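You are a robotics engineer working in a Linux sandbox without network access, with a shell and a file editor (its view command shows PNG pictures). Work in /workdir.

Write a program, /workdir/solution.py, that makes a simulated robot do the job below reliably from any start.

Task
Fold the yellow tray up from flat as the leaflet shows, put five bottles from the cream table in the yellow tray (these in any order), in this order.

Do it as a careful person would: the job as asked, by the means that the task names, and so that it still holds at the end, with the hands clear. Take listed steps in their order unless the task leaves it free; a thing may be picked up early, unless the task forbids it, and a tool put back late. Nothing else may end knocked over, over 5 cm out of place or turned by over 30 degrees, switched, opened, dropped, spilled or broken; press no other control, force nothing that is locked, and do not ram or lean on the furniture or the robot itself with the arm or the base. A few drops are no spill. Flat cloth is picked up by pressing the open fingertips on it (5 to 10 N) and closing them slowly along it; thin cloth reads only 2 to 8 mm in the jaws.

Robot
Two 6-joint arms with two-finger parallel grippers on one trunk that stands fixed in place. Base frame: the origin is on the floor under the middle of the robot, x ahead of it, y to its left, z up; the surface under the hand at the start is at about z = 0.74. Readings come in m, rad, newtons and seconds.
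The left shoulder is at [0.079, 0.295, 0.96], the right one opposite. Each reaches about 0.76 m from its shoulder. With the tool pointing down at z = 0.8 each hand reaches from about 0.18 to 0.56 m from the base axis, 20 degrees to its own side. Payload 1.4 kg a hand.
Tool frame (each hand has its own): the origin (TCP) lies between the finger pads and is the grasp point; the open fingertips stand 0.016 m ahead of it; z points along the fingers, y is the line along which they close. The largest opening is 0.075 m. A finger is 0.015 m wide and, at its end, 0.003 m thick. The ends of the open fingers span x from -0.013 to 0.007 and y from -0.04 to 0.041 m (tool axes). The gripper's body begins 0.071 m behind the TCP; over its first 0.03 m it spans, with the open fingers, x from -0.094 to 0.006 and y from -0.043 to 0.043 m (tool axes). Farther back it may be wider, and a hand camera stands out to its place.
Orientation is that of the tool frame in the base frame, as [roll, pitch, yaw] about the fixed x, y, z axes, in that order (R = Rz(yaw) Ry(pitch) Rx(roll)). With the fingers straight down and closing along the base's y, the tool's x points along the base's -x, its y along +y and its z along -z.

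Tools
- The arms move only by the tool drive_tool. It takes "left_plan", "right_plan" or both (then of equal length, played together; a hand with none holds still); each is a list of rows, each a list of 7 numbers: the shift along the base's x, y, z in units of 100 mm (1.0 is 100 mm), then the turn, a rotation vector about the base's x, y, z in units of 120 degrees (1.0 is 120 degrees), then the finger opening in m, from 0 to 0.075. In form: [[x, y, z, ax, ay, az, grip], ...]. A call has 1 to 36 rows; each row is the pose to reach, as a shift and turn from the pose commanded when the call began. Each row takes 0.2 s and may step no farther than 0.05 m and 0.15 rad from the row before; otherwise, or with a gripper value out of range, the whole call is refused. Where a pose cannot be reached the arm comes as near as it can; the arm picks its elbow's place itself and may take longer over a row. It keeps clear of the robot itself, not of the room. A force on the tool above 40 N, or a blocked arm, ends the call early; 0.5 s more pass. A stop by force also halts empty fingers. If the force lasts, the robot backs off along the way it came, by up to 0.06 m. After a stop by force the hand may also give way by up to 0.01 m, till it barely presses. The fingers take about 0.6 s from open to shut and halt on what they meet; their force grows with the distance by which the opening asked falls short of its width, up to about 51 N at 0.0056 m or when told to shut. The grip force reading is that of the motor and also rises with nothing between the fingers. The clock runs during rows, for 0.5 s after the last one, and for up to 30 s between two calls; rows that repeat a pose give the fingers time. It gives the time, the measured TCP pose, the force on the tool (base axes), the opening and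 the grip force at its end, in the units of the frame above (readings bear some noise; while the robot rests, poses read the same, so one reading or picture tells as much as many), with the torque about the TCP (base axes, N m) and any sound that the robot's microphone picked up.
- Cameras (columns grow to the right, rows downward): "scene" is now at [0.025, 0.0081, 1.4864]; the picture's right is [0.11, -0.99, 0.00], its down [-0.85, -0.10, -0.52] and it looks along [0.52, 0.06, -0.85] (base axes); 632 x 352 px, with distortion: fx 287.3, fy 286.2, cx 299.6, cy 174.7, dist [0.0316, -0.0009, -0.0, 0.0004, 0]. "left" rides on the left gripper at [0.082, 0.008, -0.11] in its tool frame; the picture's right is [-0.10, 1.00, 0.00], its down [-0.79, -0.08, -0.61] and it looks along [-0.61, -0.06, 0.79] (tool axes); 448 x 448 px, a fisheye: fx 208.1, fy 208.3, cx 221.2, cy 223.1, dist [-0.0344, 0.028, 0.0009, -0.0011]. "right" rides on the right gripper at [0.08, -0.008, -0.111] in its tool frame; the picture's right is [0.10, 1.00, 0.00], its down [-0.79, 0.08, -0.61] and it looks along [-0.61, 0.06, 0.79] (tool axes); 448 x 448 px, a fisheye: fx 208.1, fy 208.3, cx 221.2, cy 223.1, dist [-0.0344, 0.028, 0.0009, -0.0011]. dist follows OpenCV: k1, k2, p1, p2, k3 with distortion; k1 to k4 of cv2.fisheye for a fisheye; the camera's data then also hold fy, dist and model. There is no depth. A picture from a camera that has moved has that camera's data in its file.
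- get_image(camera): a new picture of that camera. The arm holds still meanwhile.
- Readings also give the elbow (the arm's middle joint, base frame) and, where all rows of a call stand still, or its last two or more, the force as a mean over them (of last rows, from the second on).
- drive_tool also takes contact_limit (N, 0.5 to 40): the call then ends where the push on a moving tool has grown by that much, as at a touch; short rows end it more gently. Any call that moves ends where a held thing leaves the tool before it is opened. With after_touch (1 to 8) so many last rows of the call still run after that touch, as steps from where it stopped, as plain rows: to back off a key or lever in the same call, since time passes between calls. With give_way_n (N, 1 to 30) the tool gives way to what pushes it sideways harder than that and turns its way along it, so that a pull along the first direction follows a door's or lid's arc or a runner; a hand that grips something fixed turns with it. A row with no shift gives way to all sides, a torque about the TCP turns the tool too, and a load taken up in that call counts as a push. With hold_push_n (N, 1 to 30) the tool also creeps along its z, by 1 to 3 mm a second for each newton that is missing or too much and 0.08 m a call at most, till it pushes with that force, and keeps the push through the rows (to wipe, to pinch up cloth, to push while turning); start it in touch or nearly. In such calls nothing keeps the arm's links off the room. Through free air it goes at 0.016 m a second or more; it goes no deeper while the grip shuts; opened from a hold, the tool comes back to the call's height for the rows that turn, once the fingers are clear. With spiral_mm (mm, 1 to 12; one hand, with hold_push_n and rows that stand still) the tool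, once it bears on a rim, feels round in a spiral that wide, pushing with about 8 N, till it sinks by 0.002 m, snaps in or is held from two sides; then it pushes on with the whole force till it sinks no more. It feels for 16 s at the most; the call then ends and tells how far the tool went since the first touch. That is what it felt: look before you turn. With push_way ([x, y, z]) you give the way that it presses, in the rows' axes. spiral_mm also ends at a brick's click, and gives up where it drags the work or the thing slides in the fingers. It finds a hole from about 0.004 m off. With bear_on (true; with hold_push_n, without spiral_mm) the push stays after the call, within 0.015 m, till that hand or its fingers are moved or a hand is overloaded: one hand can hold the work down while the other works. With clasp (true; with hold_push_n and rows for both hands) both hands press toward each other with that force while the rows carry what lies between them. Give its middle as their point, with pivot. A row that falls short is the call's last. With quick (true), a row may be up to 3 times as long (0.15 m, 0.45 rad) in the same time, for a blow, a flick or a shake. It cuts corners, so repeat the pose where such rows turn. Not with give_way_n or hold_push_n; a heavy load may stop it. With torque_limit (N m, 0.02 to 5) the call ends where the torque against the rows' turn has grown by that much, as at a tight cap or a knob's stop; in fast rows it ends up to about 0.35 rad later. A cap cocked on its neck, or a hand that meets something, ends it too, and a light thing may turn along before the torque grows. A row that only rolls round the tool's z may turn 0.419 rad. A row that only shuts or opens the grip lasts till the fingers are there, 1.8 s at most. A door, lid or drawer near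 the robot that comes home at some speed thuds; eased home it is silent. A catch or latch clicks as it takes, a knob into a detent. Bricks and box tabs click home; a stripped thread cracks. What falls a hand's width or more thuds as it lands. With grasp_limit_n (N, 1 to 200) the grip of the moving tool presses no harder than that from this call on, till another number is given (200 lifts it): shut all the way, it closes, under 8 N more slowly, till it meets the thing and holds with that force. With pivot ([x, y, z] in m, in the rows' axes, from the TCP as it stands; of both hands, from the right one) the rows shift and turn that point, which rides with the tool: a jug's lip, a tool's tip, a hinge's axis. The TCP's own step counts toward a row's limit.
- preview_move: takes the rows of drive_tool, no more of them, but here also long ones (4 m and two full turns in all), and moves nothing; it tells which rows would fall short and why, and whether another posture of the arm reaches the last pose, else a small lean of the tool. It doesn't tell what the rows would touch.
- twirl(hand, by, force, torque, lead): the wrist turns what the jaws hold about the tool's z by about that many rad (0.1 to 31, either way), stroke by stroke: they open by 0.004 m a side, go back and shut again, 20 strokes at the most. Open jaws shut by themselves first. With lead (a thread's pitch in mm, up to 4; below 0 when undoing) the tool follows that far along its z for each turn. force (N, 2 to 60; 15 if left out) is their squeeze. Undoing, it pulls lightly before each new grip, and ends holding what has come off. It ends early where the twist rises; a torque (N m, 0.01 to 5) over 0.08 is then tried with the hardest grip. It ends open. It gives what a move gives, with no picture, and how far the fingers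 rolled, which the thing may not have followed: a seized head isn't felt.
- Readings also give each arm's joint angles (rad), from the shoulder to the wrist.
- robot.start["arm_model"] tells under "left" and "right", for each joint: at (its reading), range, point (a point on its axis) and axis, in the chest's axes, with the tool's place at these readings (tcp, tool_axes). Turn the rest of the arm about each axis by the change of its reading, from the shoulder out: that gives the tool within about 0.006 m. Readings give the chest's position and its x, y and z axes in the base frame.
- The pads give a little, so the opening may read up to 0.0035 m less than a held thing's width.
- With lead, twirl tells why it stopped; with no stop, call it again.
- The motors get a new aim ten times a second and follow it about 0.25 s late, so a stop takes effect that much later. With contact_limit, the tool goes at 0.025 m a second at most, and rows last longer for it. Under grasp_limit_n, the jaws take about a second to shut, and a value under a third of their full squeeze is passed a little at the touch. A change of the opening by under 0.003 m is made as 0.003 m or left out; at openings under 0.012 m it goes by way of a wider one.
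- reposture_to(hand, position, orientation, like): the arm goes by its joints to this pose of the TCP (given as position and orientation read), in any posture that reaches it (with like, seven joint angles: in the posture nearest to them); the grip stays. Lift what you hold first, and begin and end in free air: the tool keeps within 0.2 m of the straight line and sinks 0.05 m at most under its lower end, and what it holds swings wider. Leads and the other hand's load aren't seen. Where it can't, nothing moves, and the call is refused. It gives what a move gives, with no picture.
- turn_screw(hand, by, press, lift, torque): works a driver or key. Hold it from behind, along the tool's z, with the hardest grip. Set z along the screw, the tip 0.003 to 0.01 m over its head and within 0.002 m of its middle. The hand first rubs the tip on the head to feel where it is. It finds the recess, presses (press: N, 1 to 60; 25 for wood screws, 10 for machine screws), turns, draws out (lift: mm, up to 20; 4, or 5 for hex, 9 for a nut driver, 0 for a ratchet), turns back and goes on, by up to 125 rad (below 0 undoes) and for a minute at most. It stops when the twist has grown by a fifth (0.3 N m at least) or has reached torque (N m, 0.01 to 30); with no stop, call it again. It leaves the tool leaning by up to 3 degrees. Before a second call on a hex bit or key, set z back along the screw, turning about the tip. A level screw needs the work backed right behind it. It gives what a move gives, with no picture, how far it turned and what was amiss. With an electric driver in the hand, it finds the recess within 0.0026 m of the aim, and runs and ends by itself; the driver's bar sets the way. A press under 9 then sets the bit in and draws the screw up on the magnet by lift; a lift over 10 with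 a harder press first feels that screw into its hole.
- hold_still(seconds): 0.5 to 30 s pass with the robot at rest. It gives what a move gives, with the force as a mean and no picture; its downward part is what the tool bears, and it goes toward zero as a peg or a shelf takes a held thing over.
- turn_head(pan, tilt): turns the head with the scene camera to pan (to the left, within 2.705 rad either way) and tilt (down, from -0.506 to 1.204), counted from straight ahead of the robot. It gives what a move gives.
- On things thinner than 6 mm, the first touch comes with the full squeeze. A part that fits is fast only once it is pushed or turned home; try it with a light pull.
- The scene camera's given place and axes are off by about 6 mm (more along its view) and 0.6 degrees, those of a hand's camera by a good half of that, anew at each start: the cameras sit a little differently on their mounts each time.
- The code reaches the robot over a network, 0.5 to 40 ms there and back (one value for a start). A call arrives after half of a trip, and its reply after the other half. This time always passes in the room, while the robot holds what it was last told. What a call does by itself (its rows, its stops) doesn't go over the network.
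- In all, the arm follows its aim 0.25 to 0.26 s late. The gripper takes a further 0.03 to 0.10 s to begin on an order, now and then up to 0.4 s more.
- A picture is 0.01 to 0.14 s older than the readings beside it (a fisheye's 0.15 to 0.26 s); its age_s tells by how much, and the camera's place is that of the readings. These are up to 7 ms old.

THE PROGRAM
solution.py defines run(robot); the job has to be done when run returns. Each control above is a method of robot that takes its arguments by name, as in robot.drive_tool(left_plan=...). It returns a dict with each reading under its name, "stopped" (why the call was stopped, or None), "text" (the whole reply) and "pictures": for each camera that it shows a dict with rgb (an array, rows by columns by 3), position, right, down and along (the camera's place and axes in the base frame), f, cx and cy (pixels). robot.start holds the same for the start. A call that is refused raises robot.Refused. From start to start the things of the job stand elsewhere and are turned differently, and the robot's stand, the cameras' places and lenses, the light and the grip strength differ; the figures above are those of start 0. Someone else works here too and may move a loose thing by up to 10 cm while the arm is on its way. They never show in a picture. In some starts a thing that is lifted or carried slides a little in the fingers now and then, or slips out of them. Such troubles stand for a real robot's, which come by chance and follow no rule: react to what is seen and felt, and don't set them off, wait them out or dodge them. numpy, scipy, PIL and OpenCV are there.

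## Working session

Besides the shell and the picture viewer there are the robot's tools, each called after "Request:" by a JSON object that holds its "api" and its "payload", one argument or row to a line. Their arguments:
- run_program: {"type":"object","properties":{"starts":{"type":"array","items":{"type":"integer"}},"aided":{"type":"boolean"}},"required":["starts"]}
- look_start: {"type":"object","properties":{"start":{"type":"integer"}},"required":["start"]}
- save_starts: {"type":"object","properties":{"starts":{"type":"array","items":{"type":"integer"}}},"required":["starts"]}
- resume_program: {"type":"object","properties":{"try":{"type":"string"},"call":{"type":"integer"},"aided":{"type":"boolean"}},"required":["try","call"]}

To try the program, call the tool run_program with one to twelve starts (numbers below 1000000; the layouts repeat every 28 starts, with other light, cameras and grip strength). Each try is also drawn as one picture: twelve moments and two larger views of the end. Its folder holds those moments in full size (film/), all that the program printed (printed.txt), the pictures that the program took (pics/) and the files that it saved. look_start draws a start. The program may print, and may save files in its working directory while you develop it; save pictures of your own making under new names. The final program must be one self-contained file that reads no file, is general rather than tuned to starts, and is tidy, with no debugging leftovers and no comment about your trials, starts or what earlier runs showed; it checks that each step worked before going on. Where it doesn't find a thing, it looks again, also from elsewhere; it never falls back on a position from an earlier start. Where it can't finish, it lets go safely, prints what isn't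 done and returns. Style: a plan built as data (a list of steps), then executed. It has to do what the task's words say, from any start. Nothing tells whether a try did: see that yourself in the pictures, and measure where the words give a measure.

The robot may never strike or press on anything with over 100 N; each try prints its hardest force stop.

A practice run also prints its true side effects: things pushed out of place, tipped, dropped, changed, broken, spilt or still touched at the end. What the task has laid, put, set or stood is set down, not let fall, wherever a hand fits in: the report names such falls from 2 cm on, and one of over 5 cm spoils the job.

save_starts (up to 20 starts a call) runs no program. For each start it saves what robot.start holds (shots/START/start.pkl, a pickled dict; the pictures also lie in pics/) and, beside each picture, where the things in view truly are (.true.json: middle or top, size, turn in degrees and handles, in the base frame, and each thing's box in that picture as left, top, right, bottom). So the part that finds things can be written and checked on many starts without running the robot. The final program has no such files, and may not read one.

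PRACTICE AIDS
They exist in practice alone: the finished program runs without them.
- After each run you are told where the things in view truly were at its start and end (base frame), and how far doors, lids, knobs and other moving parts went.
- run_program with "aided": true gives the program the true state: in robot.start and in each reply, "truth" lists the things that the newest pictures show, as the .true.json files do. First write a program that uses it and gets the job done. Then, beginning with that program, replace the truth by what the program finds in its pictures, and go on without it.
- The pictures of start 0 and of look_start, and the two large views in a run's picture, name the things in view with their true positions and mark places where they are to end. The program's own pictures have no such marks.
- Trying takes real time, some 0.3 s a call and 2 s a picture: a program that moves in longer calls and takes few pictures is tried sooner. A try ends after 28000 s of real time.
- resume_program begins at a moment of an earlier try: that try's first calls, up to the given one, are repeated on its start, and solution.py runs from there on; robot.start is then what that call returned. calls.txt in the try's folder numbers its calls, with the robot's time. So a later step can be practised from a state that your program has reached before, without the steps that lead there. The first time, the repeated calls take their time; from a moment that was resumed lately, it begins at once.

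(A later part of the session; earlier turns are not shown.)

```bash
cd /workdir && cat src/i_job.py src/k_plan.py
```

```text
# ---------------------------------------------------------------- looking and getting about

TABLE = .74
HOME = {side: Way([.29, y, 1.01], aimed(0, 25), OPEN) for side, y in zip(SIDES, (.26, -.26))}


class Hands:
    """What is known of the tray and the room, and moves made with that knowledge."""

    def __init__(self, robot):
        self.rig = Rig(robot)
        self.arms = self.rig.arms
        self.rng = np.random.default_rng(1)
        self.tray, self.room, self.surveyed = Tray([.45, .1, TABLE], 0), None, False
        self.unsure = set()         # creases that were bent since they were last seen
        self.locked = set()         # creases that a latched end holds
        self.loaded = []            # the bottles in the tray, in its frame

    def bottles(self):
        return self.room.bottles + [Bottle(self.tray.at(bottle.foot)) for bottle in self.loaded]

    def free(self, side, spheres):
        """The least gap between an arm, in each of some postures, and everything else."""
        gaps = [self.room.gaps(spheres), spheres[..., 2] - TABLE - BULK - (0 if self.surveyed else HEIGHT),
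                self.tray.distances(spheres).min(-1) - BULK]
        gaps += [bottle.distance(spheres) - BULK for bottle in self.bottles()]
        return np.minimum(np.min(gaps, (0, -1)), apart(spheres, self.arms[OTHER[side]].spheres()) - .02)

    def travel(self, side, way):
        """Take a hand through free air to a waypoint in the base frame, round whatever is in the way."""
        arm = self.arms[side]
        chain = arm.chain
        if not arm.in_step:
            self.rig.get_in_step(side)
        end, room = chain.ik(way.tcp - arm.error, way.R)
        if room < -.05:
            raise Trouble(f'the {side} hand cannot reach that far')

        def raised(q, shift):
            p, R = chain.fk(q)[:2]
            return np.clip(chain.ik(p + shift, R)[0], chain.range[:, 0] + .06, chain.range[:, 1] - .06)

        def route(vias):
            knots = A([arm.goal, *vias, end])
            along = np.r_[0, np.cumsum(np.linalg.norm(np.diff(knots, axis=0) * [1.3, 1.3, 1.3, 1, 1, .7], axis=1) + 1e-6)]
            count = math.ceil(along[-1] / .1) + 2
            share = np.arange(1, count + 1) / count
            eased = (share - .1 * np.sin(2 * np.pi * share)) * along[-1]
            path = np.stack([np.interp(eased, along, joint) for joint in knots.T], 1)
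            grips = arm.grip + (way.grip - arm.grip) * np.clip(2 * share - .5, 0, 1)
            gaps = self.free(side, chain.spheres(np.r_[[arm.goal], path], np.r_[arm.grip, grips]))
            wanted = np.minimum(.02, np.minimum(gaps[0] + .03 * eased, gaps[-1] + .03 * (along[-1] - eased)))
            return (gaps[1:] - wanted).min() - .001 * along[-1], path, grips

        middle, home = (arm.goal + end) / 2, chain.ik(HOME[side].tcp, HOME[side].R)[0]
        plans = [[]] + [[raised(arm.goal, UP * a), raised(middle, UP * b), raised(end, UP * c)] for a, b, c in (
            (0, .05, 0), (.04, .08, .04), (.08, .12, .08), (.13, .16, .13))] + [[raised(arm.goal, UP * .06), home, raised(end, UP * .06)]]
        plans += [[raised(q, self.rng.normal(0, .04, 3) + UP * .07) for q in (arm.goal, middle, end)] for _ in range(40)]
        routes = []
        for vias in plans:
            routes.append(route(vias))
            if routes[-1][0] > -.005:
                break
        _, path, grips = max(routes, key=lambda r: r[0])
        if max(r[0] for r in routes) < -.02:
            raise Trouble(f'no free way for the {side} hand')
        self.rig.drive(side, path, grips, np.zeros((len(path), 6)), np.zeros((len(path), 3)))

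    def go_home(self, sides=SIDES):
        for side in sides:
            arm = self.arms[side]
            if np.linalg.norm(arm.aim().p - HOME[side].p) > .02 or arm.grip < OPEN:
                self.travel(side, HOME[side])

    def go(self, side, ways, step=.012, **options):
        """Follow waypoints given in the tray frame."""
        bends = {hinge: angle for way in ways for hinge, angle in way.shape.items() if hinge not in self.locked}
        self.unsure.update(bends)
        self.rig.move(side, [way.but(-self.arms[side].error) for way in self.tray.place(ways)], step, **options)
        self.tray.angles.update(bends)

    def push(self, side, ways, limit):
        """Follow waypoints one by one against a load, each time adding the force that was felt at the last."""
        load = NO_FORCE
        for way in ways:
            self.go(side, [way.but(force=load)], .006)
            load = self.arms[side].felt(way.tool) @ self.tray.T
            if np.linalg.norm(load) > limit:
                raise Trouble(f'the {side} hand met too much resistance')

    def where(self, side, tool=TIP):
        return self.tray.local(self.arms[side].point(tool) + self.arms[side].error)

    def picture(self, name):
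        """A picture for seeing the tray in, with the bottles masked."""
        camera = self.rig.picture(name)
        for bottle in self.bottles():
            camera.hide(bottle.foot + np.outer([.015, .035, .058], bottle.axis), np.full(3, .023))
        return camera

    def fit(self, cameras, hinges=()):
        """Fit the tray and some of its creases to the pictures, and tell whether they agree."""
        tray, hinges = self.tray.folded({}), [hinge for hinge in HINGES if hinge in hinges]
        if hinges:
            track(tray, cameras)
        for hinge in hinges:
            if hinge[0] not in ('top', 'inner'):
                guess(tray, cameras, hinge)
        expected, agreed = track(tray, cameras, hinges).sum(0)
        if agreed < max(20, expected / 2):
            return False
        self.tray = tray
        self.unsure -= set(hinges)
        return True

    def look(self, side, hinges=(), tool=TIP):
        """Learn from a hand's camera where the hand truly is beside the tray, and how some creases stand."""
        arm, camera = self.arms[side], self.picture(side)
        if not self.fit([camera], hinges):
            raise Trouble(f'the {side} camera does not show the tray as expected')
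        place, axes = arm.mounted()
        arm.error = camera.p + camera.R @ axes.T @ (tool - place) - arm.point(tool)

    def land(self, side, way):
        """Bring a fingertip down onto the table by sight."""
        arm, height = self.arms[side], 1
        self.go(side, [way.but(UP * .008)], .02)
        for _ in range(6):
            self.look(side, tool=way.tool)
            miss, last, height = way.p - self.where(side, way.tool), height, arm.point(way.tool)[2]
            if miss[2] > -.0003 or (miss[2] > -.002 and last - height < .0007):
                return
            astray = np.hypot(*miss[:2]) > .003 and miss[2] < -.004
            miss[2] = miss[2] + .004 if astray else max(miss[2] - .001, -.005)
            self.rig.move(side, [arm.aim(way.tool).but(self.tray.T @ miss, rows=2)], .004)

    def viewpoints(self, side, count):
        """Unlike postures from which a hand's camera sees much of the blank."""
        arm, rng, n = self.arms[side], self.rng, 1500
        tips = self.tray.centre + rng.uniform([-.25, -.25, .095], [.04, .25, .13], (n, 3))
        bearing = np.degrees(np.arctan2(*(tips - arm.chain.points[0]).T[1::-1]))
        R = A([aimed(b + rng.uniform(-50, 50), rng.uniform(0, 35), rng.uniform(-90, 90)) for b in bearing])
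        q, room = arm.chain.ik(tips - R @ TIP, R)
        q, R, tips = (column[room > .15] for column in (q, R, tips))
        place, axes = arm.mounted()
        corners = np.concatenate(self.tray.outlines())
        rays = unit((corners - (tips + R @ (place - TIP))[:, None]) @ R @ axes)
        seen = ((rays[..., 2] > .62) & (rays[..., 1] < .05)).sum(1) * (self.free(side, arm.chain.spheres(q, OPEN)) > .012)
        q, chosen = q[seen >= min(.6 * seen.max(), np.sort(seen)[-30:][0]) + 1e-9], [arm.goal]
        for _ in range(count):
            chosen.append(q[np.argmax(np.linalg.norm((q[:, None] - chosen) * [2, 2, 2, 1, 1, .6], axis=2).min(1))])
        p, R = arm.chain.fk(sorted(chosen[1:], key=lambda q: q[5]))[:2]
        return [Way(tcp + axes @ TIP, axes, OPEN) for tcp, axes in zip(p, R)]

    def calibrate(self):
        blank, views = self.tray, {}
        for side, arm in self.arms.items():
            self.rig.picture(side)
            for way in self.viewpoints(side, 6):
                with contextlib.suppress(Trouble):
                    self.travel(side, way)
                camera, seen = self.rig.picture(side), self.tray.folded({})
                (expected, agreed), = track(seen, [camera], radii=(30, 22, 16, 12, 8, 6, 4, 3, 3, 3))
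                if agreed > max(40, .7 * expected):
                    views.setdefault(arm, []).append((camera, seen))
                    self.tray = calibrate(views, blank)
            if len(views.get(arm, ())) < 4:
                raise Trouble(f'the {side} camera did not make out the blank')
            self.travel(side, HOME[side])
        for arm in views:
            arm.doubt = A([.003] * 3 + [.012] * 3)

    def margins(self, choice, tray, others=(), shortlist=200, firm=None):
        """For each setting, the least room to the arm's limits, the room, the other arm's spheres and the firm bottles.

        Unless some are named as firm, the bottles can be moved, so they only make a setting less welcome."""
        chain = self.arms[choice.side].chain
        q, room = chain.ik(tray.at(choice.p), tray.T @ choice.R)
        bound = np.minimum(room.min(1) / 10, choice.own)
        listed = np.argsort(choice.costs - np.minimum(bound, ENOUGH))[:shortlist]
        spheres = chain.spheres(q[listed], choice.grip[listed])
        gaps = [self.room.gaps(spheres).min(-1)] + [apart(spheres, other) + .005 for other in others]
        gaps += [np.maximum((bottle.distance(spheres) - BULK).min(-1), .006 if firm is None else -1)
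                 for bottle in (self.room.bottles if firm is None else firm)]
        margins = np.full(len(bound), -1.)
        margins[listed] = np.minimum(bound[listed], np.min(gaps, (0, 2)))
        return np.minimum(margins, ENOUGH)

    def best(self, choice, tray, margins):
        index, chain = np.argmax(margins - choice.costs), self.arms[choice.side].chain
        q = chain.ik(tray.at(choice.p[index]), tray.T @ choice.R[index])[0]
        return Work(choice, index, margins[index], margins[index] - choice.costs[index], chain.spheres(q, choice.grip[index]))

    def choose(self, choice, others=(), **options):
        return self.best(choice, self.tray, self.margins(choice, self.tray, others, **options))

    def leeway(self, tray):
        """How far the tray keeps from the room, and its floor from the table's edge."""
        floor = tray.at(np.c_[PANELS['floor'][3], np.zeros(4)])
        return min(self.room.gaps(tray.rim(), .004).min(), floor[:, 0].min() - self.room.near - .005)

    def placing(self, tray, hold, choices):
        """Where a hand with this hold should slide the tray for the work ahead: merit, stations on the way, hold, works."""
        room, start, best = self.room, self.leeway(tray), (-1, [tray], None, [])
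        places = [Tray([x, y, TABLE], yaw, tray.angles) for x in np.arange(max(room.near + .08, .34), .58, .02)
                  for y in np.arange(room.right + .2, min(room.left - .2, .3), .035) for yaw in range(-42, 43, 12)]
        efforts = [.01 * np.linalg.norm(place.centre - tray.centre) + 2e-5 * abs(place.yaw - tray.yaw) + .001 for place in places]
        holding, least = self.margins(hold, tray), sum((choice.costs + np.maximum(ENOUGH - choice.own, 0)).min() for choice in choices)
        for cost, place in sorted([(0, tray), *zip(efforts, places)], key=lambda pair: pair[0]):
            if holding.max() - least - cost <= best[0] + .0015:
                break
            margin, works = min(holding.max(), self.leeway(place) + .002), []
            for choice in choices:
                if margin - cost <= best[0]:
                    break
                works.append(self.best(choice, place, self.margins(choice, place, shortlist=6)))
                margin, cost = min(margin, works[-1].margin), cost + works[-1].margin - works[-1].merit
            if margin - cost > best[0]:
                stations = [Tray(tray.centre + (place.centre - tray.centre) * f, tray.yaw + (place.yaw - tray.yaw) * f, tray.angles)
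                            for f in np.linspace(0, 1, 6)]
                margins = np.min([holding, *(self.margins(hold, station) for station in stations[1::2])], 0)
                grip = self.best(hold, tray, np.minimum(margins, margin))
                if grip.merit - cost > best[0] and min(map(self.leeway, stations)) >= min(start, 0) - .002:
                    best = grip.merit - cost, stations, grip, works
        return best


# ---------------------------------------------------------------- the plan

WALLS, ENDS = {1: 'far', -1: 'near'}, {1: 'left', -1: 'right'}
PLAN = [
    ('survey the table', Job.survey, ()),
    ('crease the near wall', Job.crease_near_wall, ()),
    ('crease the far wall', Job.crease_far_wall, ()),
    ('stand the far wall up', Job.stand_far_wall, ()),
    *((f'turn in the {WALLS[s]} {ENDS[e]} ear', Job.turn_ear_in, (s, e)) for e in (1, -1) for s in (1, -1)),
    *((f'lift the {ENDS[e]} flap', Job.lift_flap, (e,)) for e in (-1, 1)),
    *((f'roll the {ENDS[e]} end in and latch it', Job.close_end, (e,)) for e in (1, -1)),
    *((f'put bottle {count} in the tray', Job.load, (count,)) for count in range(1, BOTTLES + 1)),
    ('take the hands clear and check the result', Job.check, ()),
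]
TRIES = 4           # of each step


def run(robot):
    """Go through the plan. After a mishap, take stock and go through it again; steps that are done are passed over."""
    job, mishaps = Job(robot), [0] * len(PLAN)
    while max(mishaps) < TRIES:
        index = 0
        try:
            if job.surveyed:
                job.inspect()
            for index, (_, step, arguments) in enumerate(PLAN):
                step(job, *arguments)
            return
        except (Trouble, robot.Refused) as trouble:
            print(f'{PLAN[index][0]}: {trouble}')
            mishaps[index] += 1
    with contextlib.suppress(Trouble, robot.Refused):
        job.let_go()
    print('Not done:', '; '.join(name for name, *_ in PLAN[index:]))
```

```bash
cd /workdir && cat src/j_steps.py
```

```text
# ---------------------------------------------------------------- the steps of the job

BOTTLES = 5
SPOTS = [(-.027, .064), (-.027, -.064), (0, 0), (.027, .064), (.027, -.064)]      # for the bottles; the near ones are filled first


def swept(works=(), trays=()):
    """The low spheres (x, y, z, radius) of some works and of the tray at some places, where no bottle may stand."""
    spheres = [np.c_[work.spheres.reshape(-1, 3), np.tile(BULK, len(work.spheres))] for work in works]
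    for tray in trays:
        spheres += [np.insert(tray.rim(), 3, .008, 1), np.insert(tray.at(np.outer([-.05, 0, .05], Y)), 3, .06, 1)]
    spheres = np.concatenate(spheres)
    return spheres[spheres[:, 2] - spheres[:, 3] < TABLE + HEIGHT + .012]


def clearance(bottle, zone):
    return (bottle.distance(zone[:, :3]) - zone[:, 3]).min(initial=1)


class Job(Hands):
    """The work on the tray and the bottles. Each step looks at what it has done, and raises Trouble if that fell short."""

    def __init__(self, robot):
        super().__init__(robot)
        self.hold, self.stage = None, None      # the work by which a hand holds the tray, and for what stage
        self.zone = np.zeros((0, 4))            # what the folding is expected to sweep

    # ---- taking stock

    def survey(self):
        """Find the blank, learn the arms' errors from views of it, and map the table."""
        if self.surveyed:
            return
        self.tray = self.find_blank()
        self.go_home()
        before = self.tray = self.find_blank()
        self.calibrate()
        after = self.find_blank()
        if np.linalg.norm(after.centre - before.centre) > .006 or abs(after.yaw - before.yaw) > 2:
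            raise Trouble('the blank was moved')
        cameras = [self.rig.picture(name) for name in ('scene', *SIDES)]
        if not self.fit(cameras):
            raise Trouble('the cameras disagree about the blank')
        self.rig.scene = cameras[0].p, cameras[0].R
        self.room.find_edges(cameras, self.tray)
        self.room.find_bottles(cameras, self.tray)
        self.room.find_leaflet(cameras[0], self.tray)
        self.surveyed = True

    def find_blank(self):
        camera, blank = self.rig.picture('scene'), self.tray.folded({})
        locate(blank, camera, range(-88, 90, 4))
        track(blank, [camera])
        self.room = Room(blank)
        return blank

    def inspect(self):
        """With both hands out of the way, find the tray, its shape and the bottles anew."""
        self.let_go()
        cameras = [self.rig.picture(name) for name in ('scene', *SIDES)]
        places = [(camera.p, camera.R) for camera in cameras]
        if not self.fit(cameras, self.unsure):
            for camera, place in zip(cameras, places):
                camera.p, camera.R = place
            locate(self.tray, cameras[0], self.tray.yaw + np.arange(-60, 61, 4))
            if not self.fit(cameras, self.unsure):
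                raise Trouble('the tray was not made out')
        self.count_bottles(cameras)

    def count_bottles(self, cameras):
        """Tell the bottles that stand in the tray from the others; those put there earlier may be hidden by now."""
        self.room.find_bottles(cameras, self.tray)
        found = [(bottle, bottle.seen_from(self.tray)) for bottle in self.room.bottles]
        inside = {bottle: own for bottle, own in found if len(self.locked) == len(HINGES) and own.standing and (abs(own.foot[:2]) < [HALF_WIDTH, HALF_LENGTH]).all()}
        hidden = [bottle for bottle in self.loaded if all(own.distance(bottle.middle) > .01 for _, own in found)]
        self.room.bottles = [bottle for bottle, _ in found if bottle not in inside]
        self.loaded = [*inside.values(), *hidden[:max(BOTTLES - len(found), 0)]]

    def search(self):
        """Look for bottles from above the tray too."""
        self.inspect()
        cameras = [self.rig.picture(name) for name in ('scene', *SIDES)]
        for side, arm in self.arms.items():
            bearing = math.degrees(math.atan2(*(self.tray.centre - arm.chain.points[0])[1::-1]))
            self.travel(side, Way(self.tray.centre + swing(X, bearing, Y) * -.02 + UP * .13, aimed(bearing, 5), OPEN))
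            cameras.append(self.rig.picture(side))
            self.go_home()
        self.fit(cameras)
        self.count_bottles(cameras)

    def let_go(self):
        """Open both hands, draw them back along their fingers and take them home."""
        for side in sorted(SIDES, key=lambda side: bool(self.hold) and side == self.hold.side):
            arm = self.arms[side]
            if not arm.in_step:
                self.rig.get_in_step(side)
            if self.free(side, arm.spheres()[None])[0] < .01 and arm.point()[2] < TABLE + .075:
                here = Way(arm.point(), arm.pose()[1], arm.grip)
                self.rig.move(side, let_off(here, min(max(arm.width + .02, .03), OPEN)), .015, grasp_limit_n=200)
        self.hold = self.stage = None
        self.go_home()

    # ---- preparing a move

    def begin(self, choice):
        """Choose how to do a move, go to its start and look from there."""
        other = [self.arms[OTHER[choice.side]].spheres()]
        work = self.choose(choice, other, firm=self.room.bottles)
        if work.margin < -.004 or any(clearance(bottle, swept([work])) < 0 for bottle in self.room.bottles):
            work = self.choose(choice, other)
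            if work.margin < -.004:
                raise Trouble(f'the {work.side} hand has no room to {work.script.__name__.replace("_", " ")}')
            self.make_room(swept([work]))
        self.approach(work)
        return work

    def approach(self, work):
        self.travel(work.side, self.tray.place(work.phases(self.tray)['near'])[0])
        self.look(work.side)

    def play(self, work, *phases, step=.012, **options):
        ways = work.phases(self.tray)
        self.go(work.side, sum((ways[phase] for phase in phases), []), step, **options)

    def steady(self, stage):
        """Have the hand that does not work in this stage hold the near wall, with the tray where the other can work."""
        if self.stage == stage:
            return
        e = 1 if stage == -1 else -1
        if self.hold and self.hold.side != HAND_AT[e]:
            self.inspect()
        shape = self.tray.angles
        ahead = work_ahead(shape, stage)
        hold = Choice(self.hold.side, clamp, shape, **self.hold.setting) if self.hold else ways_to_clamp(shape, e)
        if not self.hold and self.choose(hold).margin < .003:
            self.slide(ways_to_clamp(shape, -e), [hold, *ahead])
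            self.inspect()
        self.slide(hold, ahead)
        self.stage = stage

    def slide(self, hold, ahead):
        """Take hold of the near wall, unless it is held already, and slide the tray to where the work ahead can be done."""
        _, stations, grip, works = self.placing(self.tray, hold, ahead)
        if grip is None or grip.margin < -.004:
            raise Trouble('no place was found to work on the tray')
        self.make_room(swept([grip, *works], stations))
        if not self.hold:
            self.take_hold(grip)
        if stations[-1].yaw != stations[0].yaw or (stations[-1].centre != stations[0].centre).any():
            arm, here = self.arms[grip.side], stations[0]
            held = arm.aim().but(p=here.local(arm.aim().p), R=here.T.T @ arm.aim().R, force=NO_FORCE)
            ways = [station.place([held.but(UP * .003)])[0] for station in stations]
            self.rig.move(grip.side, [ways[0].but(rows=2), *ways[1:], ways[-1].but(-UP * .003, rows=2),
                                      ways[-1].but(-UP * .003, force=-10 * UP, rows=3)], .012, .06)
            self.tray = stations[-1].folded(self.tray.angles)
            self.go_home([OTHER[grip.side]])
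            if not self.fit([self.picture('scene'), self.picture(OTHER[grip.side])]):
                raise Trouble('the tray did not follow the hand')

    def take_hold(self, work):
        self.approach(work)
        self.play(work, 'near', 'straddle')
        self.play(work, 'pinch', grasp_limit_n=200)
        if not .001 < self.arms[work.side].width < .005:
            raise Trouble('the near wall is not between the fingers')
        self.hold = work

    # ---- folding

    def crease_near_wall(self):
        """Pin the blank where it lies with one hand and crease the near wall with the other."""
        shape, plans = self.tray.angles, []
        if shape['wall', -1] >= CREASED:
            return
        for e in (1, -1):
            works = [self.choose(ways_to_flick(shape, -1, e)),
                     self.choose(ways_to_stroke({**shape, ('ear', -1, e): max(shape['ear', -1, e], 20)}, -1, e))]
            works.append(self.choose(ways_to_pin({**shape, ('wall', -1): 80}, -1, e), np.r_[works[0].spheres[::4], works[1].spheres[::2]]))
            plans.append((min(work.merit for work in works) + .003 * (shape['ear', -1, e] > 11), e, works))
        _, e, works = max(plans, key=lambda plan: plan[0])
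        self.forecast(swept(works, [self.tray]))
        self.make_room(self.zone)
        self.approach(works[2])
        self.play(works[2], 'near', 'press')
        self.hold = works[2]
        self.crease(-1, e)
        self.inspect()

    def crease_far_wall(self):
        if self.tray.angles['wall', 1] < CREASED:
            self.steady('wall')
            self.crease(1, 1)

    def crease(self, s, e):
        """Raise an ear off the table and swing its wall up by it, until the wall stays up far enough to be clamped."""
        wall, ear = ('wall', s), ('ear', s, e)
        for _ in range(7):
            shape = self.tray.angles
            if shape[wall] >= CREASED:
                return
            if shape[ear] < 11 and shape[wall] < 14:
                work = self.begin(ways_to_flick(shape, s, e))
                self.land(work.side, work.phases(self.tray)['land'][0])
                self.play(work, 'lift', step=.02)
            else:
                work = self.begin(ways_to_stroke(shape, s, e))
                phases = work.phases(self.tray)
                self.go(work.side, phases['near'] + phases['scoop'] + phases['pinch'], .008, grasp_limit_n=200)
                if not .001 < self.arms[work.side].width < .006:
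                    raise Trouble('the ear is not between the fingers')
                self.go(work.side, phases['swing'])
                self.rig.wait(20 if 55 < work.setting['top'] < 85 else 2)
                self.go(work.side, phases['leave'])
            self.look(work.side, [wall, ear])
        raise Trouble('the wall does not stay up')

    def stand_far_wall(self):
        if self.tray.angles['wall', 1] >= STANDING or self.tray.angles['ear', 1, 1] > TURNED_IN:
            return
        self.steady('wall')
        work = self.begin(ways_to_overfold(self.tray.angles, 1))
        self.play(work, 'near', 'straddle')
        self.play(work, 'pinch')
        if not .001 < self.arms[work.side].width < .009:
            raise Trouble('the far wall is not between the fingers')
        phases = work.phases(self.tray, depth=np.clip(self.where(work.side)[2], .009, .03))
        self.go(work.side, phases['swing'])
        self.rig.wait(20)
        self.go(work.side, phases['leave'])
        self.look(work.side, [('wall', 1), ('ear', 1, 1)])
        if self.tray.angles['wall', 1] < STANDING:
            raise Trouble('the far wall does not stand')

    def turn_ear_in(self, s, e):
        ear = 'ear', s, e
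        if self.tray.angles[ear] > TURNED_IN:
            return
        self.steady(e)
        work = self.begin(ways_to_fold_ear(self.tray.angles, s, e))
        phases = work.phases(self.tray)
        self.go(work.side, phases['near'] + phases['sweep'])
        self.go(work.side, phases['pinch'] + phases['leave'])
        self.look(work.side, [ear])
        if self.tray.angles[ear] <= TURNED_IN:
            raise Trouble('the ear sprang back')

    def lift_flap(self, e):
        if self.tray.angles['outer', e] > LIFTED:
            return
        self.steady(e)
        work = self.begin(ways_at_flap(raise_flap, self.tray.angles, e))
        self.play(work, 'near', 'wait')
        held = self.arms[self.hold.side].aim()
        eased = held.but(force=NO_FORCE)
        self.rig.move(self.hold.side, [eased.but(rows=2), eased.but(UP * .028, rows=4)])
        self.play(work, 'slip')
        self.rig.move(self.hold.side, [eased.but(rows=4), held.but(rows=3)])
        self.play(work, 'bend', 'leave')
        self.look(work.side, [('outer', e)])
        if self.tray.angles['outer', e] <= LIFTED:
            raise Trouble('the end flap stayed down')

    def close_end(self, e):
        """Roll the flap over the ears and click its tabs into the floor."""
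        if ('inner', e) in self.locked:
            return
        self.steady(e)
        shape, clicks = self.tray.angles, self.rig.clicks
        if shape['top', e] + shape['inner', e] < 150:
            work = self.begin(ways_at_flap(roll_end, shape, e))
            phases = work.phases(self.tray)
            self.go(work.side, phases['near'] + phases['behind'])
            self.push(work.side, phases['push'], 16)
            work.script = latch
        else:
            work = self.begin(ways_at_flap(latch, shape, e))
            self.play(work, 'near', 'straddle')
        arm = self.arms[work.side]
        self.play(work, 'squeeze', grasp_limit_n=200)
        if not .006 < arm.width < .012:
            raise Trouble('the end does not close flat')
        self.tray.centre = self.tray.at(Y * (self.where(work.side)[1] - work.phases(self.tray)['squeeze'][0].p[1]))
        for _ in range(3):
            if self.rig.clicks > clicks:
                break
            self.play(work, 'ease')
            for squeeze in (5, 9, 14):
                if arm.width > .0098:
                    self.play(work, 'nip', grasp_limit_n=squeeze)
            self.play(work, 'drag')
        self.play(work, 'leave', grasp_limit_n=200)
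        work = self.begin(ways_to_seat(self.tray.angles, e))
        if self.rig.clicks == clicks:
            self.look(work.side, end_shape(e, 0, 0, 0))
            if self.tray.angles['outer', e] < 80:
                raise Trouble('the end sprang open')
        self.play(work, 'near', 'press')
        self.play(work, 'leave')
        if self.rig.clicks == clicks:
            raise Trouble('the tabs did not click home')
        self.locked |= {hinge for hinge in HINGES if hinge[0] == 'wall' or hinge[-1] == e}
        self.tray.angles.update({**dict.fromkeys(self.locked, 90), **end_shape(e, 90, 84, 95)})
        self.unsure -= self.locked

    # ---- bottles

    def forecast(self, zone):
        """Add to the zone what the later stages will sweep, so that bottles need to be set aside only once."""
        tray, zones = self.tray.folded({('wall', -1): 45}), [self.zone, zone]
        for stage, e in (('wall', -1), (1, -1), (-1, 1)):
            hold, ahead = ways_to_clamp(tray.angles, e), work_ahead(tray.angles, stage)
            if self.margins(hold, tray).max() < .003:
                hold, ahead = ways_to_clamp(tray.angles, -e), [hold, *ahead]
            _, stations, grip, works = self.placing(tray, hold, ahead)
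            zones.append(swept([grip, *works] if grip else [], stations))
            tray = stations[-1].folded(UPRIGHT if stage == 'wall' else {name: 90 for name in HINGES if name[0] != 'wall' and name[-1] == stage})
        self.zone = np.concatenate(zones)

    def make_room(self, zone):
        """Set aside the bottles that stand in a zone. If the tray has to be let go for that, the step starts over."""
        held = self.hold
        for _ in range(8):
            blocking = [bottle for bottle in self.room.bottles if clearance(bottle, zone) < .006]
            if not blocking:
                break
            if self.hold:
                self.zone = np.r_[self.zone, zone]
                self.inspect()
            else:
                self.move_bottle(*self.plan_carry(blocking, lambda bottle: self.parking(bottle, zone), (-45, 0, 45)))
        if held is not self.hold:
            raise Trouble('a bottle was in the way')

    def parking(self, bottle, zone):
        """A few good places for a bottle outside a zone, with their costs."""
        room = self.room
        feet = Map([room.near + .035, room.right + .04], [.66, room.left - .05], TABLE, .02).points.reshape(-1, 3)
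        middles, others = feet + UP * HEIGHT / 2, [other for other in room.bottles if other is not bottle]
        around = np.min([room.gaps(middles, .06), self.tray.distances(middles).min(-1) - .055,
                         *(other.distance(middles) - .045 for other in others)], 0)
        feet = feet[(around > 0) & (np.min([np.linalg.norm(feet[:, :2] - arm.chain.points[0][:2], axis=1) for arm in self.arms.values()], 0) < .56)]
        now, later = (A([clearance(Bottle(foot), spheres) for foot in feet]) for spheres in (zone, self.zone))
        costs = (.5 * np.maximum(.018 - now, 0) + .08 * np.maximum(.025 - later, 0) + .01 * np.linalg.norm(feet - bottle.foot, axis=1)
                 + 1. * (now < .008))
        places = {}
        while len(places) < 4 and len(costs) and costs.min() < 1:
            foot = feet[np.argmin(costs)]
            places[tuple(self.tray.local(foot))] = costs.min()
            costs[np.linalg.norm(feet - foot, axis=1) < .05] = 1
        return places

    def plan_carry(self, bottles, places, headings):
        """A good way to take one of some bottles to one of its places (tray frame, with costs), and that bottle."""
        reaches = [(length((bottle.foot - arm.chain.points[0])[:2]), side, bottle) for bottle in bottles for side, arm in self.arms.items()]
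        plans = []
        for reach, side, bottle in sorted(reaches, key=lambda row: row[0]):
            others, goals = [other for other in self.bottles() if other is not bottle], {}
            for place, cost in places(bottle).items():
                line = np.linspace(bottle.middle, self.tray.at(place) + UP * .03, 30)
                rise = (.095 if any(other.distance(line).min() < RADIUS + .006 for other in others)
                        else .068 if self.tray.distances(line).min() < .04 else .025)
                goals[(*place, rise)] = cost + .02 * rise
            if not goals or reach > .68:
                continue
            idle, home = self.arms[OTHER[side]].chain, HOME[OTHER[side]]
            choice = ways_to_carry(side, self.tray, self.arms[side].chain.points[0], bottle, goals, headings)
            plans.append((self.choose(choice, [idle.spheres(idle.ik(home.tcp, home.R)[0], OPEN)], firm=others), bottle))
            if plans[-1][0].merit > min(ENOUGH - .003 - choice.costs.min(), .003) and plans[-1][0].margin > .004:
                break
        plans = [plan for plan in plans if plan[0].margin > -.004]
        if not plans:
            raise Trouble('no way was found to move a bottle')
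        return max(plans, key=lambda plan: plan[0].merit)

    def move_bottle(self, work, bottle):
        side, arm, goal, rise = work.side, self.arms[work.side], A(work.setting['goal'][:3]), work.setting['goal'][3]
        self.go_home([OTHER[side]])
        arm.error = np.zeros(3)
        self.travel(side, self.tray.place(work.phases(self.tray)['near'])[0])
        if refine(bottle, [self.rig.picture(side)], self.tray, (.016, .004)) < .45:
            raise Trouble('the bottle is no longer there')
        ways = work.phases(self.tray, bottle=bottle.seen_from(self.tray))
        self.go(side, ways['near'] + ways['down'])
        self.go(side, ways['shut'], grasp_limit_n=25)
        if not .032 < arm.width < .041:
            raise Trouble('the bottle is not between the fingers')
        inside, below = goal[2] > CARD / 2, min(self.where(side, ways['shut'][0].tool)[2] - ways['shut'][0].p[2], 0)
        try:
            self.go(side, ways['carry'], .02, carrying=True)
            bottle.foot, bottle.axis = self.tray.at(goal) + UP * rise, UP
            if inside:
                self.look(side)
            self.go(side, [way.but(UP * below) for way in ways['lower']], .01, carrying=True)
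        except Trouble:
            if arm.width > .03:
                self.rig.get_in_step(side)
                here = Way(self.where(side), self.tray.T.T @ arm.pose()[1], arm.grip)
                self.go(side, [here.but(p=[*here.p[:2], ways['back'][0].p[2] - TIP[2]]), *ways['back']])
            raise
        self.go(side, [way.but(UP * below) for way in ways['leave']], grasp_limit_n=200)
        bottle.foot = self.tray.at(goal)
        if inside:
            self.room.bottles.remove(bottle)
            self.loaded.append(Bottle(goal))

    def load(self, count):
        """Have this many bottles stand in the tray."""
        if self.hold:
            self.inspect()
        while len(self.loaded) < count:
            if not self.room.bottles:
                self.search()
            if not self.room.bottles and len(self.loaded) < count:
                raise Trouble('no more bottles were found')
            spots = {(v, u, CARD): .003 * np.sign(v) for v, u in SPOTS if all(bottle.distance(A([v, u, .03])) > RADIUS for bottle in self.loaded)}
            spots = {spot: cost - min(spots.values()) for spot, cost in spots.items()}
            self.move_bottle(*self.plan_carry(self.room.bottles, lambda bottle: spots, (-15, 0, 15)))

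    def check(self):
        self.inspect()
        if len(self.loaded) < BOTTLES:
            raise Trouble('a bottle is not in its place')
```

```bash
cd /workdir && cat dev/h.py dev/spy.py dev/z3.py dev/tail.py mk3.sh res.sh sum.sh ctx.sh dev/u.py dev/ed.py
```

```text
# ===== dev harness
import pickle, io, contextlib, traceback, time
np.set_printoptions(precision=4, suppress=True, linewidth=200)
def mm(x): return np.round(A(x)*1000,1)
class _P(pickle.Pickler):
    def reducer_override(s,o):
        if type(o).__name__=='function' and o.__module__==__name__: return (dict,([('__fn__',o.__name__)],))
        if not isinstance(o,type) and globals().get(type(o).__name__) is type(o) and type(o).__module__==__name__: return (dict,([('__cls__',type(o).__name__),*o.__dict__.items()],))
        return NotImplemented
def loadobj(f):
    memo={}
    def fix(o):
        if isinstance(o,dict):
            if id(o) in memo: return memo[id(o)]
            if '__fn__' in o: return globals()[o['__fn__']]
            d={k:fix(v) for k,v in o.items()}
            if '__cls__' in d: C=globals()[d.pop('__cls__')]; x=C.__new__(C); x.__dict__.update(d); d=x
            memo[id(o)]=d; return d
        if isinstance(o,list): return [fix(v) for v in o]
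        if isinstance(o,tuple): return tuple(fix(v) for v in o)
        return o
    raw=pickle.load(open(f,'rb')); return fix(raw)
def dumpobj(o,f):
    with open(f,'wb') as h: _P(h).dump(o)
TN={('wall',1):'front wall',('wall',-1):'back wall'}
for _e,_s in((1,'right'),(-1,'left')): TN.update({('ear',1,_e):_s+' front ear',('ear',-1,_e):_s+' back ear',('outer',_e):_s+' outer wall',('top',_e):_s+' wall top',('inner',_e):_s+' inner wall'})
DEV=dict(calls=0,truth={},bottles=[],pics=0,quiet=False)
class Spy:
    def __init__(s,r): s.r=r; s.start=r.start; s.take(r.start)
    def take(s,r):
        for t in r.get('truth',[]):
            if t['name']!='bottle': DEV['truth'][t['name'].replace('yellow tray','').strip()]=t
        if 'truth' in r: DEV['bottles']=[t for t in r['truth'] if t['name']=='bottle']
    def __getattr__(s,n):
        f=getattr(s.r,n)
        if not callable(f) or n=='Refused': return f
        def g(**k):
            r=f(**k); DEV['calls']+=1; s.take(r); DEV['time']=r.get('time',DEV.get('time'))
            extra=[l for l in r['text'].split('\n') if not l.startswith(('left_','right_','chest','head','time','left joints','right joints','stops so far'))]
            if extra and n!='get_image': print('   note:',DEV['calls'],[e[:260] for e in extra])
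            return r
        return g
def truth(): return {k:DEV['truth'][v]['now'] if v in DEV['truth'] else 0. for k,v in TN.items()}
def truetray():
    t=DEV['truth']['']; return Tray([*t['centre'][:2],.74],t['yaw']%180-90)
def tang(full=False):
    t=truth(); old=DEV.setdefault('shown',{}); ks=[k for k,v in t.items() if (abs(v)>.7 if full else abs(v-old.get(k,0))>1.5)]; old.update({k:t[k] for k in ks})
    return ' '.join(k[0][0]+''.join('+' if v>0 else '-' for v in k[1:])+'=%.0f'%t[k] for k in ks)
def save(name,job):
    r=job.rig.robot; job.rig.robot=None; dumpobj((job,dict(DEV)),f'ck_{name}.pkl'); job.rig.robot=r; print('CHECKPOINT',name,'call',DEV['calls'])
def load(robot,run,name):
    job,d=loadobj(f'/workdir/runs/{run}/ck_{name}.pkl'); DEV.update(d); job.rig.robot=robot; return job
def slim(cam):
    c=Camera.__new__(Camera); c.__dict__={k:v for k,v in cam.__dict__.items() if k not in('light','yellow','card','hues','hidden')}; return c
def fat(c):
    arms=c.arms; c.read_colours(); c.arms=arms; c.hidden|=arms; return c
def keep(job,cams,name):
    dumpobj(dict(cams=[slim(c) for c in cams],tray=job.tray,room=job.room,truth=truth(),all=DEV['truth'],bottles=DEV['bottles'],arms=job.rig.arms),f'x_{name}.pkl')

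# ---- dev tracing
def est(j,keys=None): return ' '.join(k[0][0]+''.join('+' if v>0 else '-' for v in k[1:])+'=%.0f'%v for k,v in j.tray.angles.items() if (k in keys if keys else abs(v)>.7))
def wrapm(cls,name,after):
    f=getattr(cls,name)
    def g(s,*a,**k):
        r=f(s,*a,**k); after(s,r,*a,**k); return r
    g.__name__=name; setattr(cls,name,g)
def sw(w): return '%s %s %s m%d'%(w.side,w.script.__name__,{k:(int(v) if abs(v)>=1 else round(float(v),3)) if np.isscalar(v) else np.round(v,3).tolist() for k,v in w.setting.items() if k not in('s','e','bottle')},w.margin*1000)
_track=track
def track(*a,**k):
    r=_track(*a,**k); DEV['agree']=r.tolist(); return r
_fit=Hands.fit
def fit(j,cams,hinges=()):
    hinges=list(hinges); c0=j.tray.centre; y0=j.tray.yaw; DEV['pics']+=1
    if DEV.get('keep') or hinges: keep(j,cams,'%03d'%DEV['calls'])
    r=_fit(j,cams,hinges)
    if not r and not(DEV.get('keep') or hinges): keep(j,cams,'%03d'%DEV['calls'])
    ag=A(DEV['agree']).sum(0)
    if hinges or not r or DEV.get('loud') or ag[1]<.7*ag[0]: print('  fit',DEV['calls'],'OK' if r else 'FAIL',DEV['agree'],'moved',mm(j.tray.centre-c0)[:2],'%.1f'%(j.tray.yaw-y0),est(j,hinges) if hinges else '','|',(' '.join('%.0f'%truth()[k] for k in hinges) if hinges else tang()) if DEV['truth'] else '')
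    return r
Hands.fit=fit
_app=Job.approach
def approach(j,w): print(' >',DEV['calls'],sw(w)); _app(j,w)
Job.approach=approach
_mb=Job.move_bottle
def move_bottle(j,w,b):
    print(' >',DEV['calls'],sw(w),b.foot[:2].round(3),'' if b.standing else 'LYING'); _mb(j,w,b)
Job.move_bottle=move_bottle
def _go(j,r,side,ways,*a,**k):
    if DEV.get('loud'):
        w=ways[-1]; arm=j.arms[side]; print('   go',DEV['calls'],'lag',mm(j.where(side,w.tool)-w.p),'f',np.round(arm.felt(w.tool)@j.tray.T,1),'w',arm.width,tang())
wrapm(Hands,'go',_go)
wrapm(Hands,'land',lambda j,r,side,way:print('  landed',mm(j.where(side,way.tool)-way.p)))
wrapm(Hands,'placing',lambda j,r,*a:print('  place (%.2f %.2f %.0f) -> (%.2f %.2f %.0f) merit %.0f'%(*r[1][0].centre[:2],r[1][0].yaw,*r[1][-1].centre[:2],r[1][-1].yaw,r[0]*1000)))
wrapm(Room,'find_bottles',lambda s,r,*a:print('  bottles',[b.foot[:2].round(2).tolist()+([] if b.standing else ['L']) for b in s.bottles]))
_real_run=run
wrapm(Job,'count_bottles',lambda j,r,*a:print('  loaded',[mm(b.foot[:2]).round().tolist() for b in j.loaded]) if j.loaded else 0)
def steps(j,first=0,last=99,tries=None):
    mish=[0]*len(PLAN); again=False; DEV.setdefault('ck',0)
    while max(mish)<(tries or DEV.get('tries',TRIES)):
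        i=0
        try:
            if again and j.surveyed: j.inspect()
            for i,(name,f,args) in enumerate(PLAN):
                if first<=i<=last:
                    c=DEV['calls']; buf=io.StringIO()
                    DEV['head']='## %d %s t=%s'%(i,name,DEV.get('time')); getattr(j,f.__name__)(*args)
                    if DEV['calls']>c: save(str(i),j)
            print('ALL DONE t',DEV.get('time'),'mishaps',sum(mish)); return
        except (Trouble,j.rig.robot.Refused) as t:
            print('!! TROUBLE',i,'call',DEV['calls'],t,'|',est(j),'|',tang(1) if DEV['truth'] else ''); mish[i]+=1; again=True; first=0
    print('GAVE UP')
_print=print
def print(*a,**k):
    h=DEV.pop('head',None)
    if h: _print(h)
    _print(*a,**k)
def run(robot):
    j=Job(robot); DEV['loud']=True; steps(j)
_run=run
def run(robot):
    f=io.StringIO(); t0=time.process_time()
    with contextlib.redirect_stdout(f):
        try: _run(Spy(robot))
        except Exception: print(traceback.format_exc()[-1100:])
        print('cpu %.0f s'%(time.process_time()-t0))
    open('out.txt','w').write(f.getvalue())
#!/bin/bash
cd /workdir; cat src/*.py dev/h.py dev/spy.py "$@" dev/tail.py > solution.py; cat src/*.py dev/h.py > tmp/L.py; python3 -m py_compile solution.py
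#!/bin/bash
# res.sh RUN CK [LAST] : build a resume program
cd /workdir; cat > dev/zr.py <<F
def run(robot):
    j=load(robot,'$1','$2'); DEV['loud']=${LOUD:-True}; DEV["tries"]=${TRIES:-2}; steps(j,$2+1,${3:-99})
F
./mk3.sh dev/zr.py; grep "CHECKPOINT $2 " runs/$1/out.txt
#!/bin/bash
# sum.sh N : short summary of last N runs
for d in $(ls -d /workdir/runs/* | sort -V | tail -${1:-1}); do echo "== $(basename $d)"; grep -E "TROUBLE|ALL DONE|GAVE|Error|note:|cpu|FAIL|loaded" $d/out.txt | grep -v "click, click" | cut -c1-${2:-210}; done
#!/bin/bash
# ctx.sh RUNPREFIX FROMCALL TOCALL
f=$(ls -d /workdir/runs/$1* | head -1)/out.txt; awk -v a=$2 -v b=$3 '{ if (match($0,/^ *(go|fit|>|note:) [0-9]+/)) { split($0,w," "); c=w[2]+0 } if (c>=a && c<=b) print }' $f | cut -c1-${4:-170}
import sys,pickle,json,glob,os
exec(open('/workdir/tmp/L.py').read())
def lay(n):
    st=pickle.load(open(f'/workdir/shots/{n}/start.pkl','rb')); th={}
    for f in glob.glob(f'/workdir/shots/{n}/pics/*.true.json'):
        d=json.load(open(f)); d=d if isinstance(d,list) else d['things']
        for t in d: th[(t['name'],tuple(np.round(t['centre'],2)) if t['name']=='bottle' else 0)]=t
    t=th['yellow tray',0]; tray=Tray([*t['centre'][:2],.74],t['yaw']%180-90)
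    return st,tray,A([t['centre'] for k,t in th.items() if k[0]=='bottle']),th
def tile(ims,cols,sc=1):
    while len(ims)%cols: ims.append(ims[0]*0)
    im=np.vstack([np.hstack(ims[i:i+cols]) for i in range(0,len(ims),cols)]); cv2.imwrite('/workdir/tmp/m.png',cv2.resize(im,None,fx=sc,fy=sc,interpolation=cv2.INTER_AREA))
def topview(cam,room,tray,b=()):
    m=Map([.15,tray.centre[1]-.47],[.9,tray.centre[1]+.47],.74,.003); px=cam.project(m.points).astype(np.float32)
    im=cv2.remap(cam.rgb,px[...,0],px[...,1],cv2.INTER_LINEAR)[:,:,::-1].copy(); f=lambda p:tuple(int(v) for v in ((A(p[:2])-m.low)/m.cell)[::-1])
    cv2.rectangle(im,f([room.near,room.right]),f([1,room.left]),(255,0,0),1)
    R,lo,hi=room.leaflet; cv2.polylines(im,[A([f(R@A(p)) for p in((lo[0],lo[1]),(lo[0],hi[1]),(hi[0],hi[1]),(hi[0],lo[1]))])],True,(0,0,255),1)
    for p in b: cv2.circle(im,f(p),2,(255,0,255),-1)
    for o in room.bottles: cv2.circle(im,f(o.middle),7,(0,255,0) if o.standing else (0,0,255),1)
    return im[::-1,::-1].copy()
def get(f):
    d=loadobj(f); d['cams']=[fat(c) for c in d['cams']]; return d
def overlay(cam,tray,r=3,dots=True):
    im=cam.rgb[:,:,::-1].copy(); k=1; o=0
    if not cam.fisheye:
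        x0,y0=np.clip(cam.project(tray.centre).astype(int)-100,0,[432,152]); im=cv2.resize(im[y0:y0+200,x0:x0+200],(448,448),interpolation=cv2.INTER_CUBIC); k=448/200; o=A([x0,y0])-.5+.5/k
    e=Edges(cam,tray.frames(),r)
    if dots:
        for p,f,off in zip(e.pixels,e.found,e.off): cv2.circle(im,tuple(((p-o)*k*16).astype(int).tolist()),16,(255,0,0) if f and abs(off)<1.5 else (0,0,255),-1,shift=4)
    return im
class Fake:
    def __init__(s,st): s.start=st
def runs(pat='*'): return sorted(glob.glob(f'/workdir/runs/{pat}'),key=lambda s:(int(os.path.basename(s).split('_')[0]),s))
def sub(p,*pairs):
    p='/workdir/src/'+p if '/' not in p else '/workdir/'+p; s=open(p).read()
    for a,b in zip(pairs[::2],pairs[1::2]):
        assert s.count(a)==1,(s.count(a),a); s=s.replace(a,b)
    open(p,'w').write(s)
def cut(p,a,b,new):
    p='/workdir/src/'+p if '/' not in p else '/workdir/'+p; s=open(p).read(); assert s.count(a)==1,(s.count(a),a)
    i=s.index(a); j=s.index(b,i+1) if b else len(s); open(p,'w').write(s[:i]+new+s[j:])
```

```bash
cd /workdir && ls runs | tail -8; ls runs/075_start25 | head -50; ./ctx.sh 075_start25 28 64
```

```text
072_start19
073_start19
074_start0
074_start19
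075_start0
075_start14
075_start25
075_start8
calls.txt
ck_0.pkl
film
film.png
out.txt
pics
printed.txt
solution.py
  fit 36 OK [[148, 145], [180, 172], [180, 152]] moved [4.9 0.4] -0.4  | 
  bottles [[0.49, -0.06], [0.51, 0.51], [0.61, -0.09], [0.67, 0.48], [0.66, 0.41]]
CHECKPOINT 0 call 36
## 1 crease the near wall t=84.4
  place (0.54 0.23 24) -> (0.51 0.10 18) merit -8
  place (0.51 0.10 18) -> (0.51 0.10 18) merit 7
  place (0.51 0.10 18) -> (0.53 0.10 -30) merit -4
 > 36 right carry {'goal': [-0.173, -0.348, 0.0, 0.025], 'azimuth': 6, 'tilt': 42, 'heading': -45} m5 [ 0.488 -0.056] 
   go 39 lag [-0.8  1.8 -0.4] f [ 0.3 -0.2 -0.2] w 0.069 
   go 40 lag [-0.8  1.7 -0.4] f [ 0.3 -0.1 -0.2] w 0.0373 
   go 41 lag [-4.5  1.1 -5.3] f [ 0.2 -0.1  0.8] w 0.0373 
   go 42 lag [-4.4  0.9 -1.3] f [ 0.1 -0.1 -1.4] w 0.0373 
   go 43 lag [-2.4 -1.6 -3.4] f [-0.6  0.6  1.1] w 0.052 
 > 43 right carry {'goal': [-0.1, -0.38, 0.0, 0.025], 'azimuth': -22, 'tilt': 42, 'heading': -45} m4 [ 0.611 -0.087] 
   go 46 lag [0.3 1.1 0.2] f [-0.3 -0.   0.1] w 0.0681 
   go 47 lag [-0.   2.1 -1.3] f [-1.  -0.1  1. ] w 0.0373 
   go 48 lag [ -7.   -0.3 -11.9] f [0.  0.4 1.5] w 0.0373 
   go 49 lag [-2.8 -0.5 -2. ] f [-0.2  0.3 -1.2] w 0.0373 
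   go 50 lag [-1.6 -0.9 -4.4] f [-0.5  0.4  0.9] w 0.052 
 > 50 right pin {'v': -0.0, 'u': -0.14, 'tilt': 40, 'lean': 25} m8
  fit 52 OK [[126, 110]] moved [-2.  -1.7] -0.1  | 
   note: 53 ['stopped in row 14 (right hand): the arm was blocked (hand on something outside); the commanded pose is now the measured one']
!! TROUBLE 1 call 53 the right arm was stopped: stopped in row 14 (right hand): the arm was blocked (hand on something outside); the commanded pose is now the measured on
  fit 59 OK [[146, 142], [180, 172], [180, 156]] moved [3.1 3.6] 0.6  | 
  bottles [[0.52, -0.17], [0.51, 0.51], [0.61, -0.17], [0.67, 0.48], [0.66, 0.41]]
## 1 crease the near wall t=160.6
  place (0.54 0.23 24) -> (0.51 0.14 18) merit -7
  place (0.51 0.14 18) -> (0.51 0.14 18) merit 8
  place (0.51 0.14 18) -> (0.53 0.10 -30) merit -3
 > 59 right pin {'v': -0.02, 'u': -0.14, 'tilt': 40, 'lean': 10} m5
  fit 61 OK [[143, 126]] moved [-3.6 -3. ] 0.0  | 
   note: 62 ['stopped in row 14 (right hand): the arm was blocked (hand on something outside); the commanded pose is now the measured one']
!! TROUBLE 1 call 62 the right arm was stopped: stopped in row 14 (right hand): the arm was blocked (hand on something outside); the commanded pose is now the measured on
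```

```bash
cd /workdir && sed -n 50,56p runs/075_start25/calls.txt | cut -c1-400; grep -l blocked runs/*/out.txt runs/*/printed.txt 2>/dev/null; grep -h "blocked" runs/*/out.txt | grep note | cut -c1-220 | head -30; head -c 1500 runs/075_start25/printed.txt
```

```text
50 142.7 s drive_tool
51 146.5 s drive_tool
52 146.6 s get_image
53 150.5 s drive_tool
54 151.3 s reposture_to
55 154.6 s drive_tool
56 160.6 s drive_tool
runs/042_start19/out.txt
runs/044_start19/out.txt
runs/059_start19/out.txt
runs/061_start19/out.txt
runs/075_start25/out.txt
   note: 80 ['stopped in row 2 (left hand): the arm was blocked; the commanded pose is now the measured one']
   note: 167 ['the left forearm leant on something, up to 33 N', 'stopped in row 11 (left hand): the arm was blocked; the commanded pose is now the measured one']
   note: 53 ['stopped in row 14 (right hand): the arm was blocked (hand on something outside); the commanded pose is now the measured one']
   note: 62 ['stopped in row 14 (right hand): the arm was blocked (hand on something outside); the commanded pose is now the measured one']
   note: 71 ['stopped in row 14 (right hand): the arm was blocked (hand on something outside); the commanded pose is now the measured one']
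   note: 80 ['stopped in row 14 (right hand): the arm was blocked (hand on something outside); the commanded pose is now the measured one']
```

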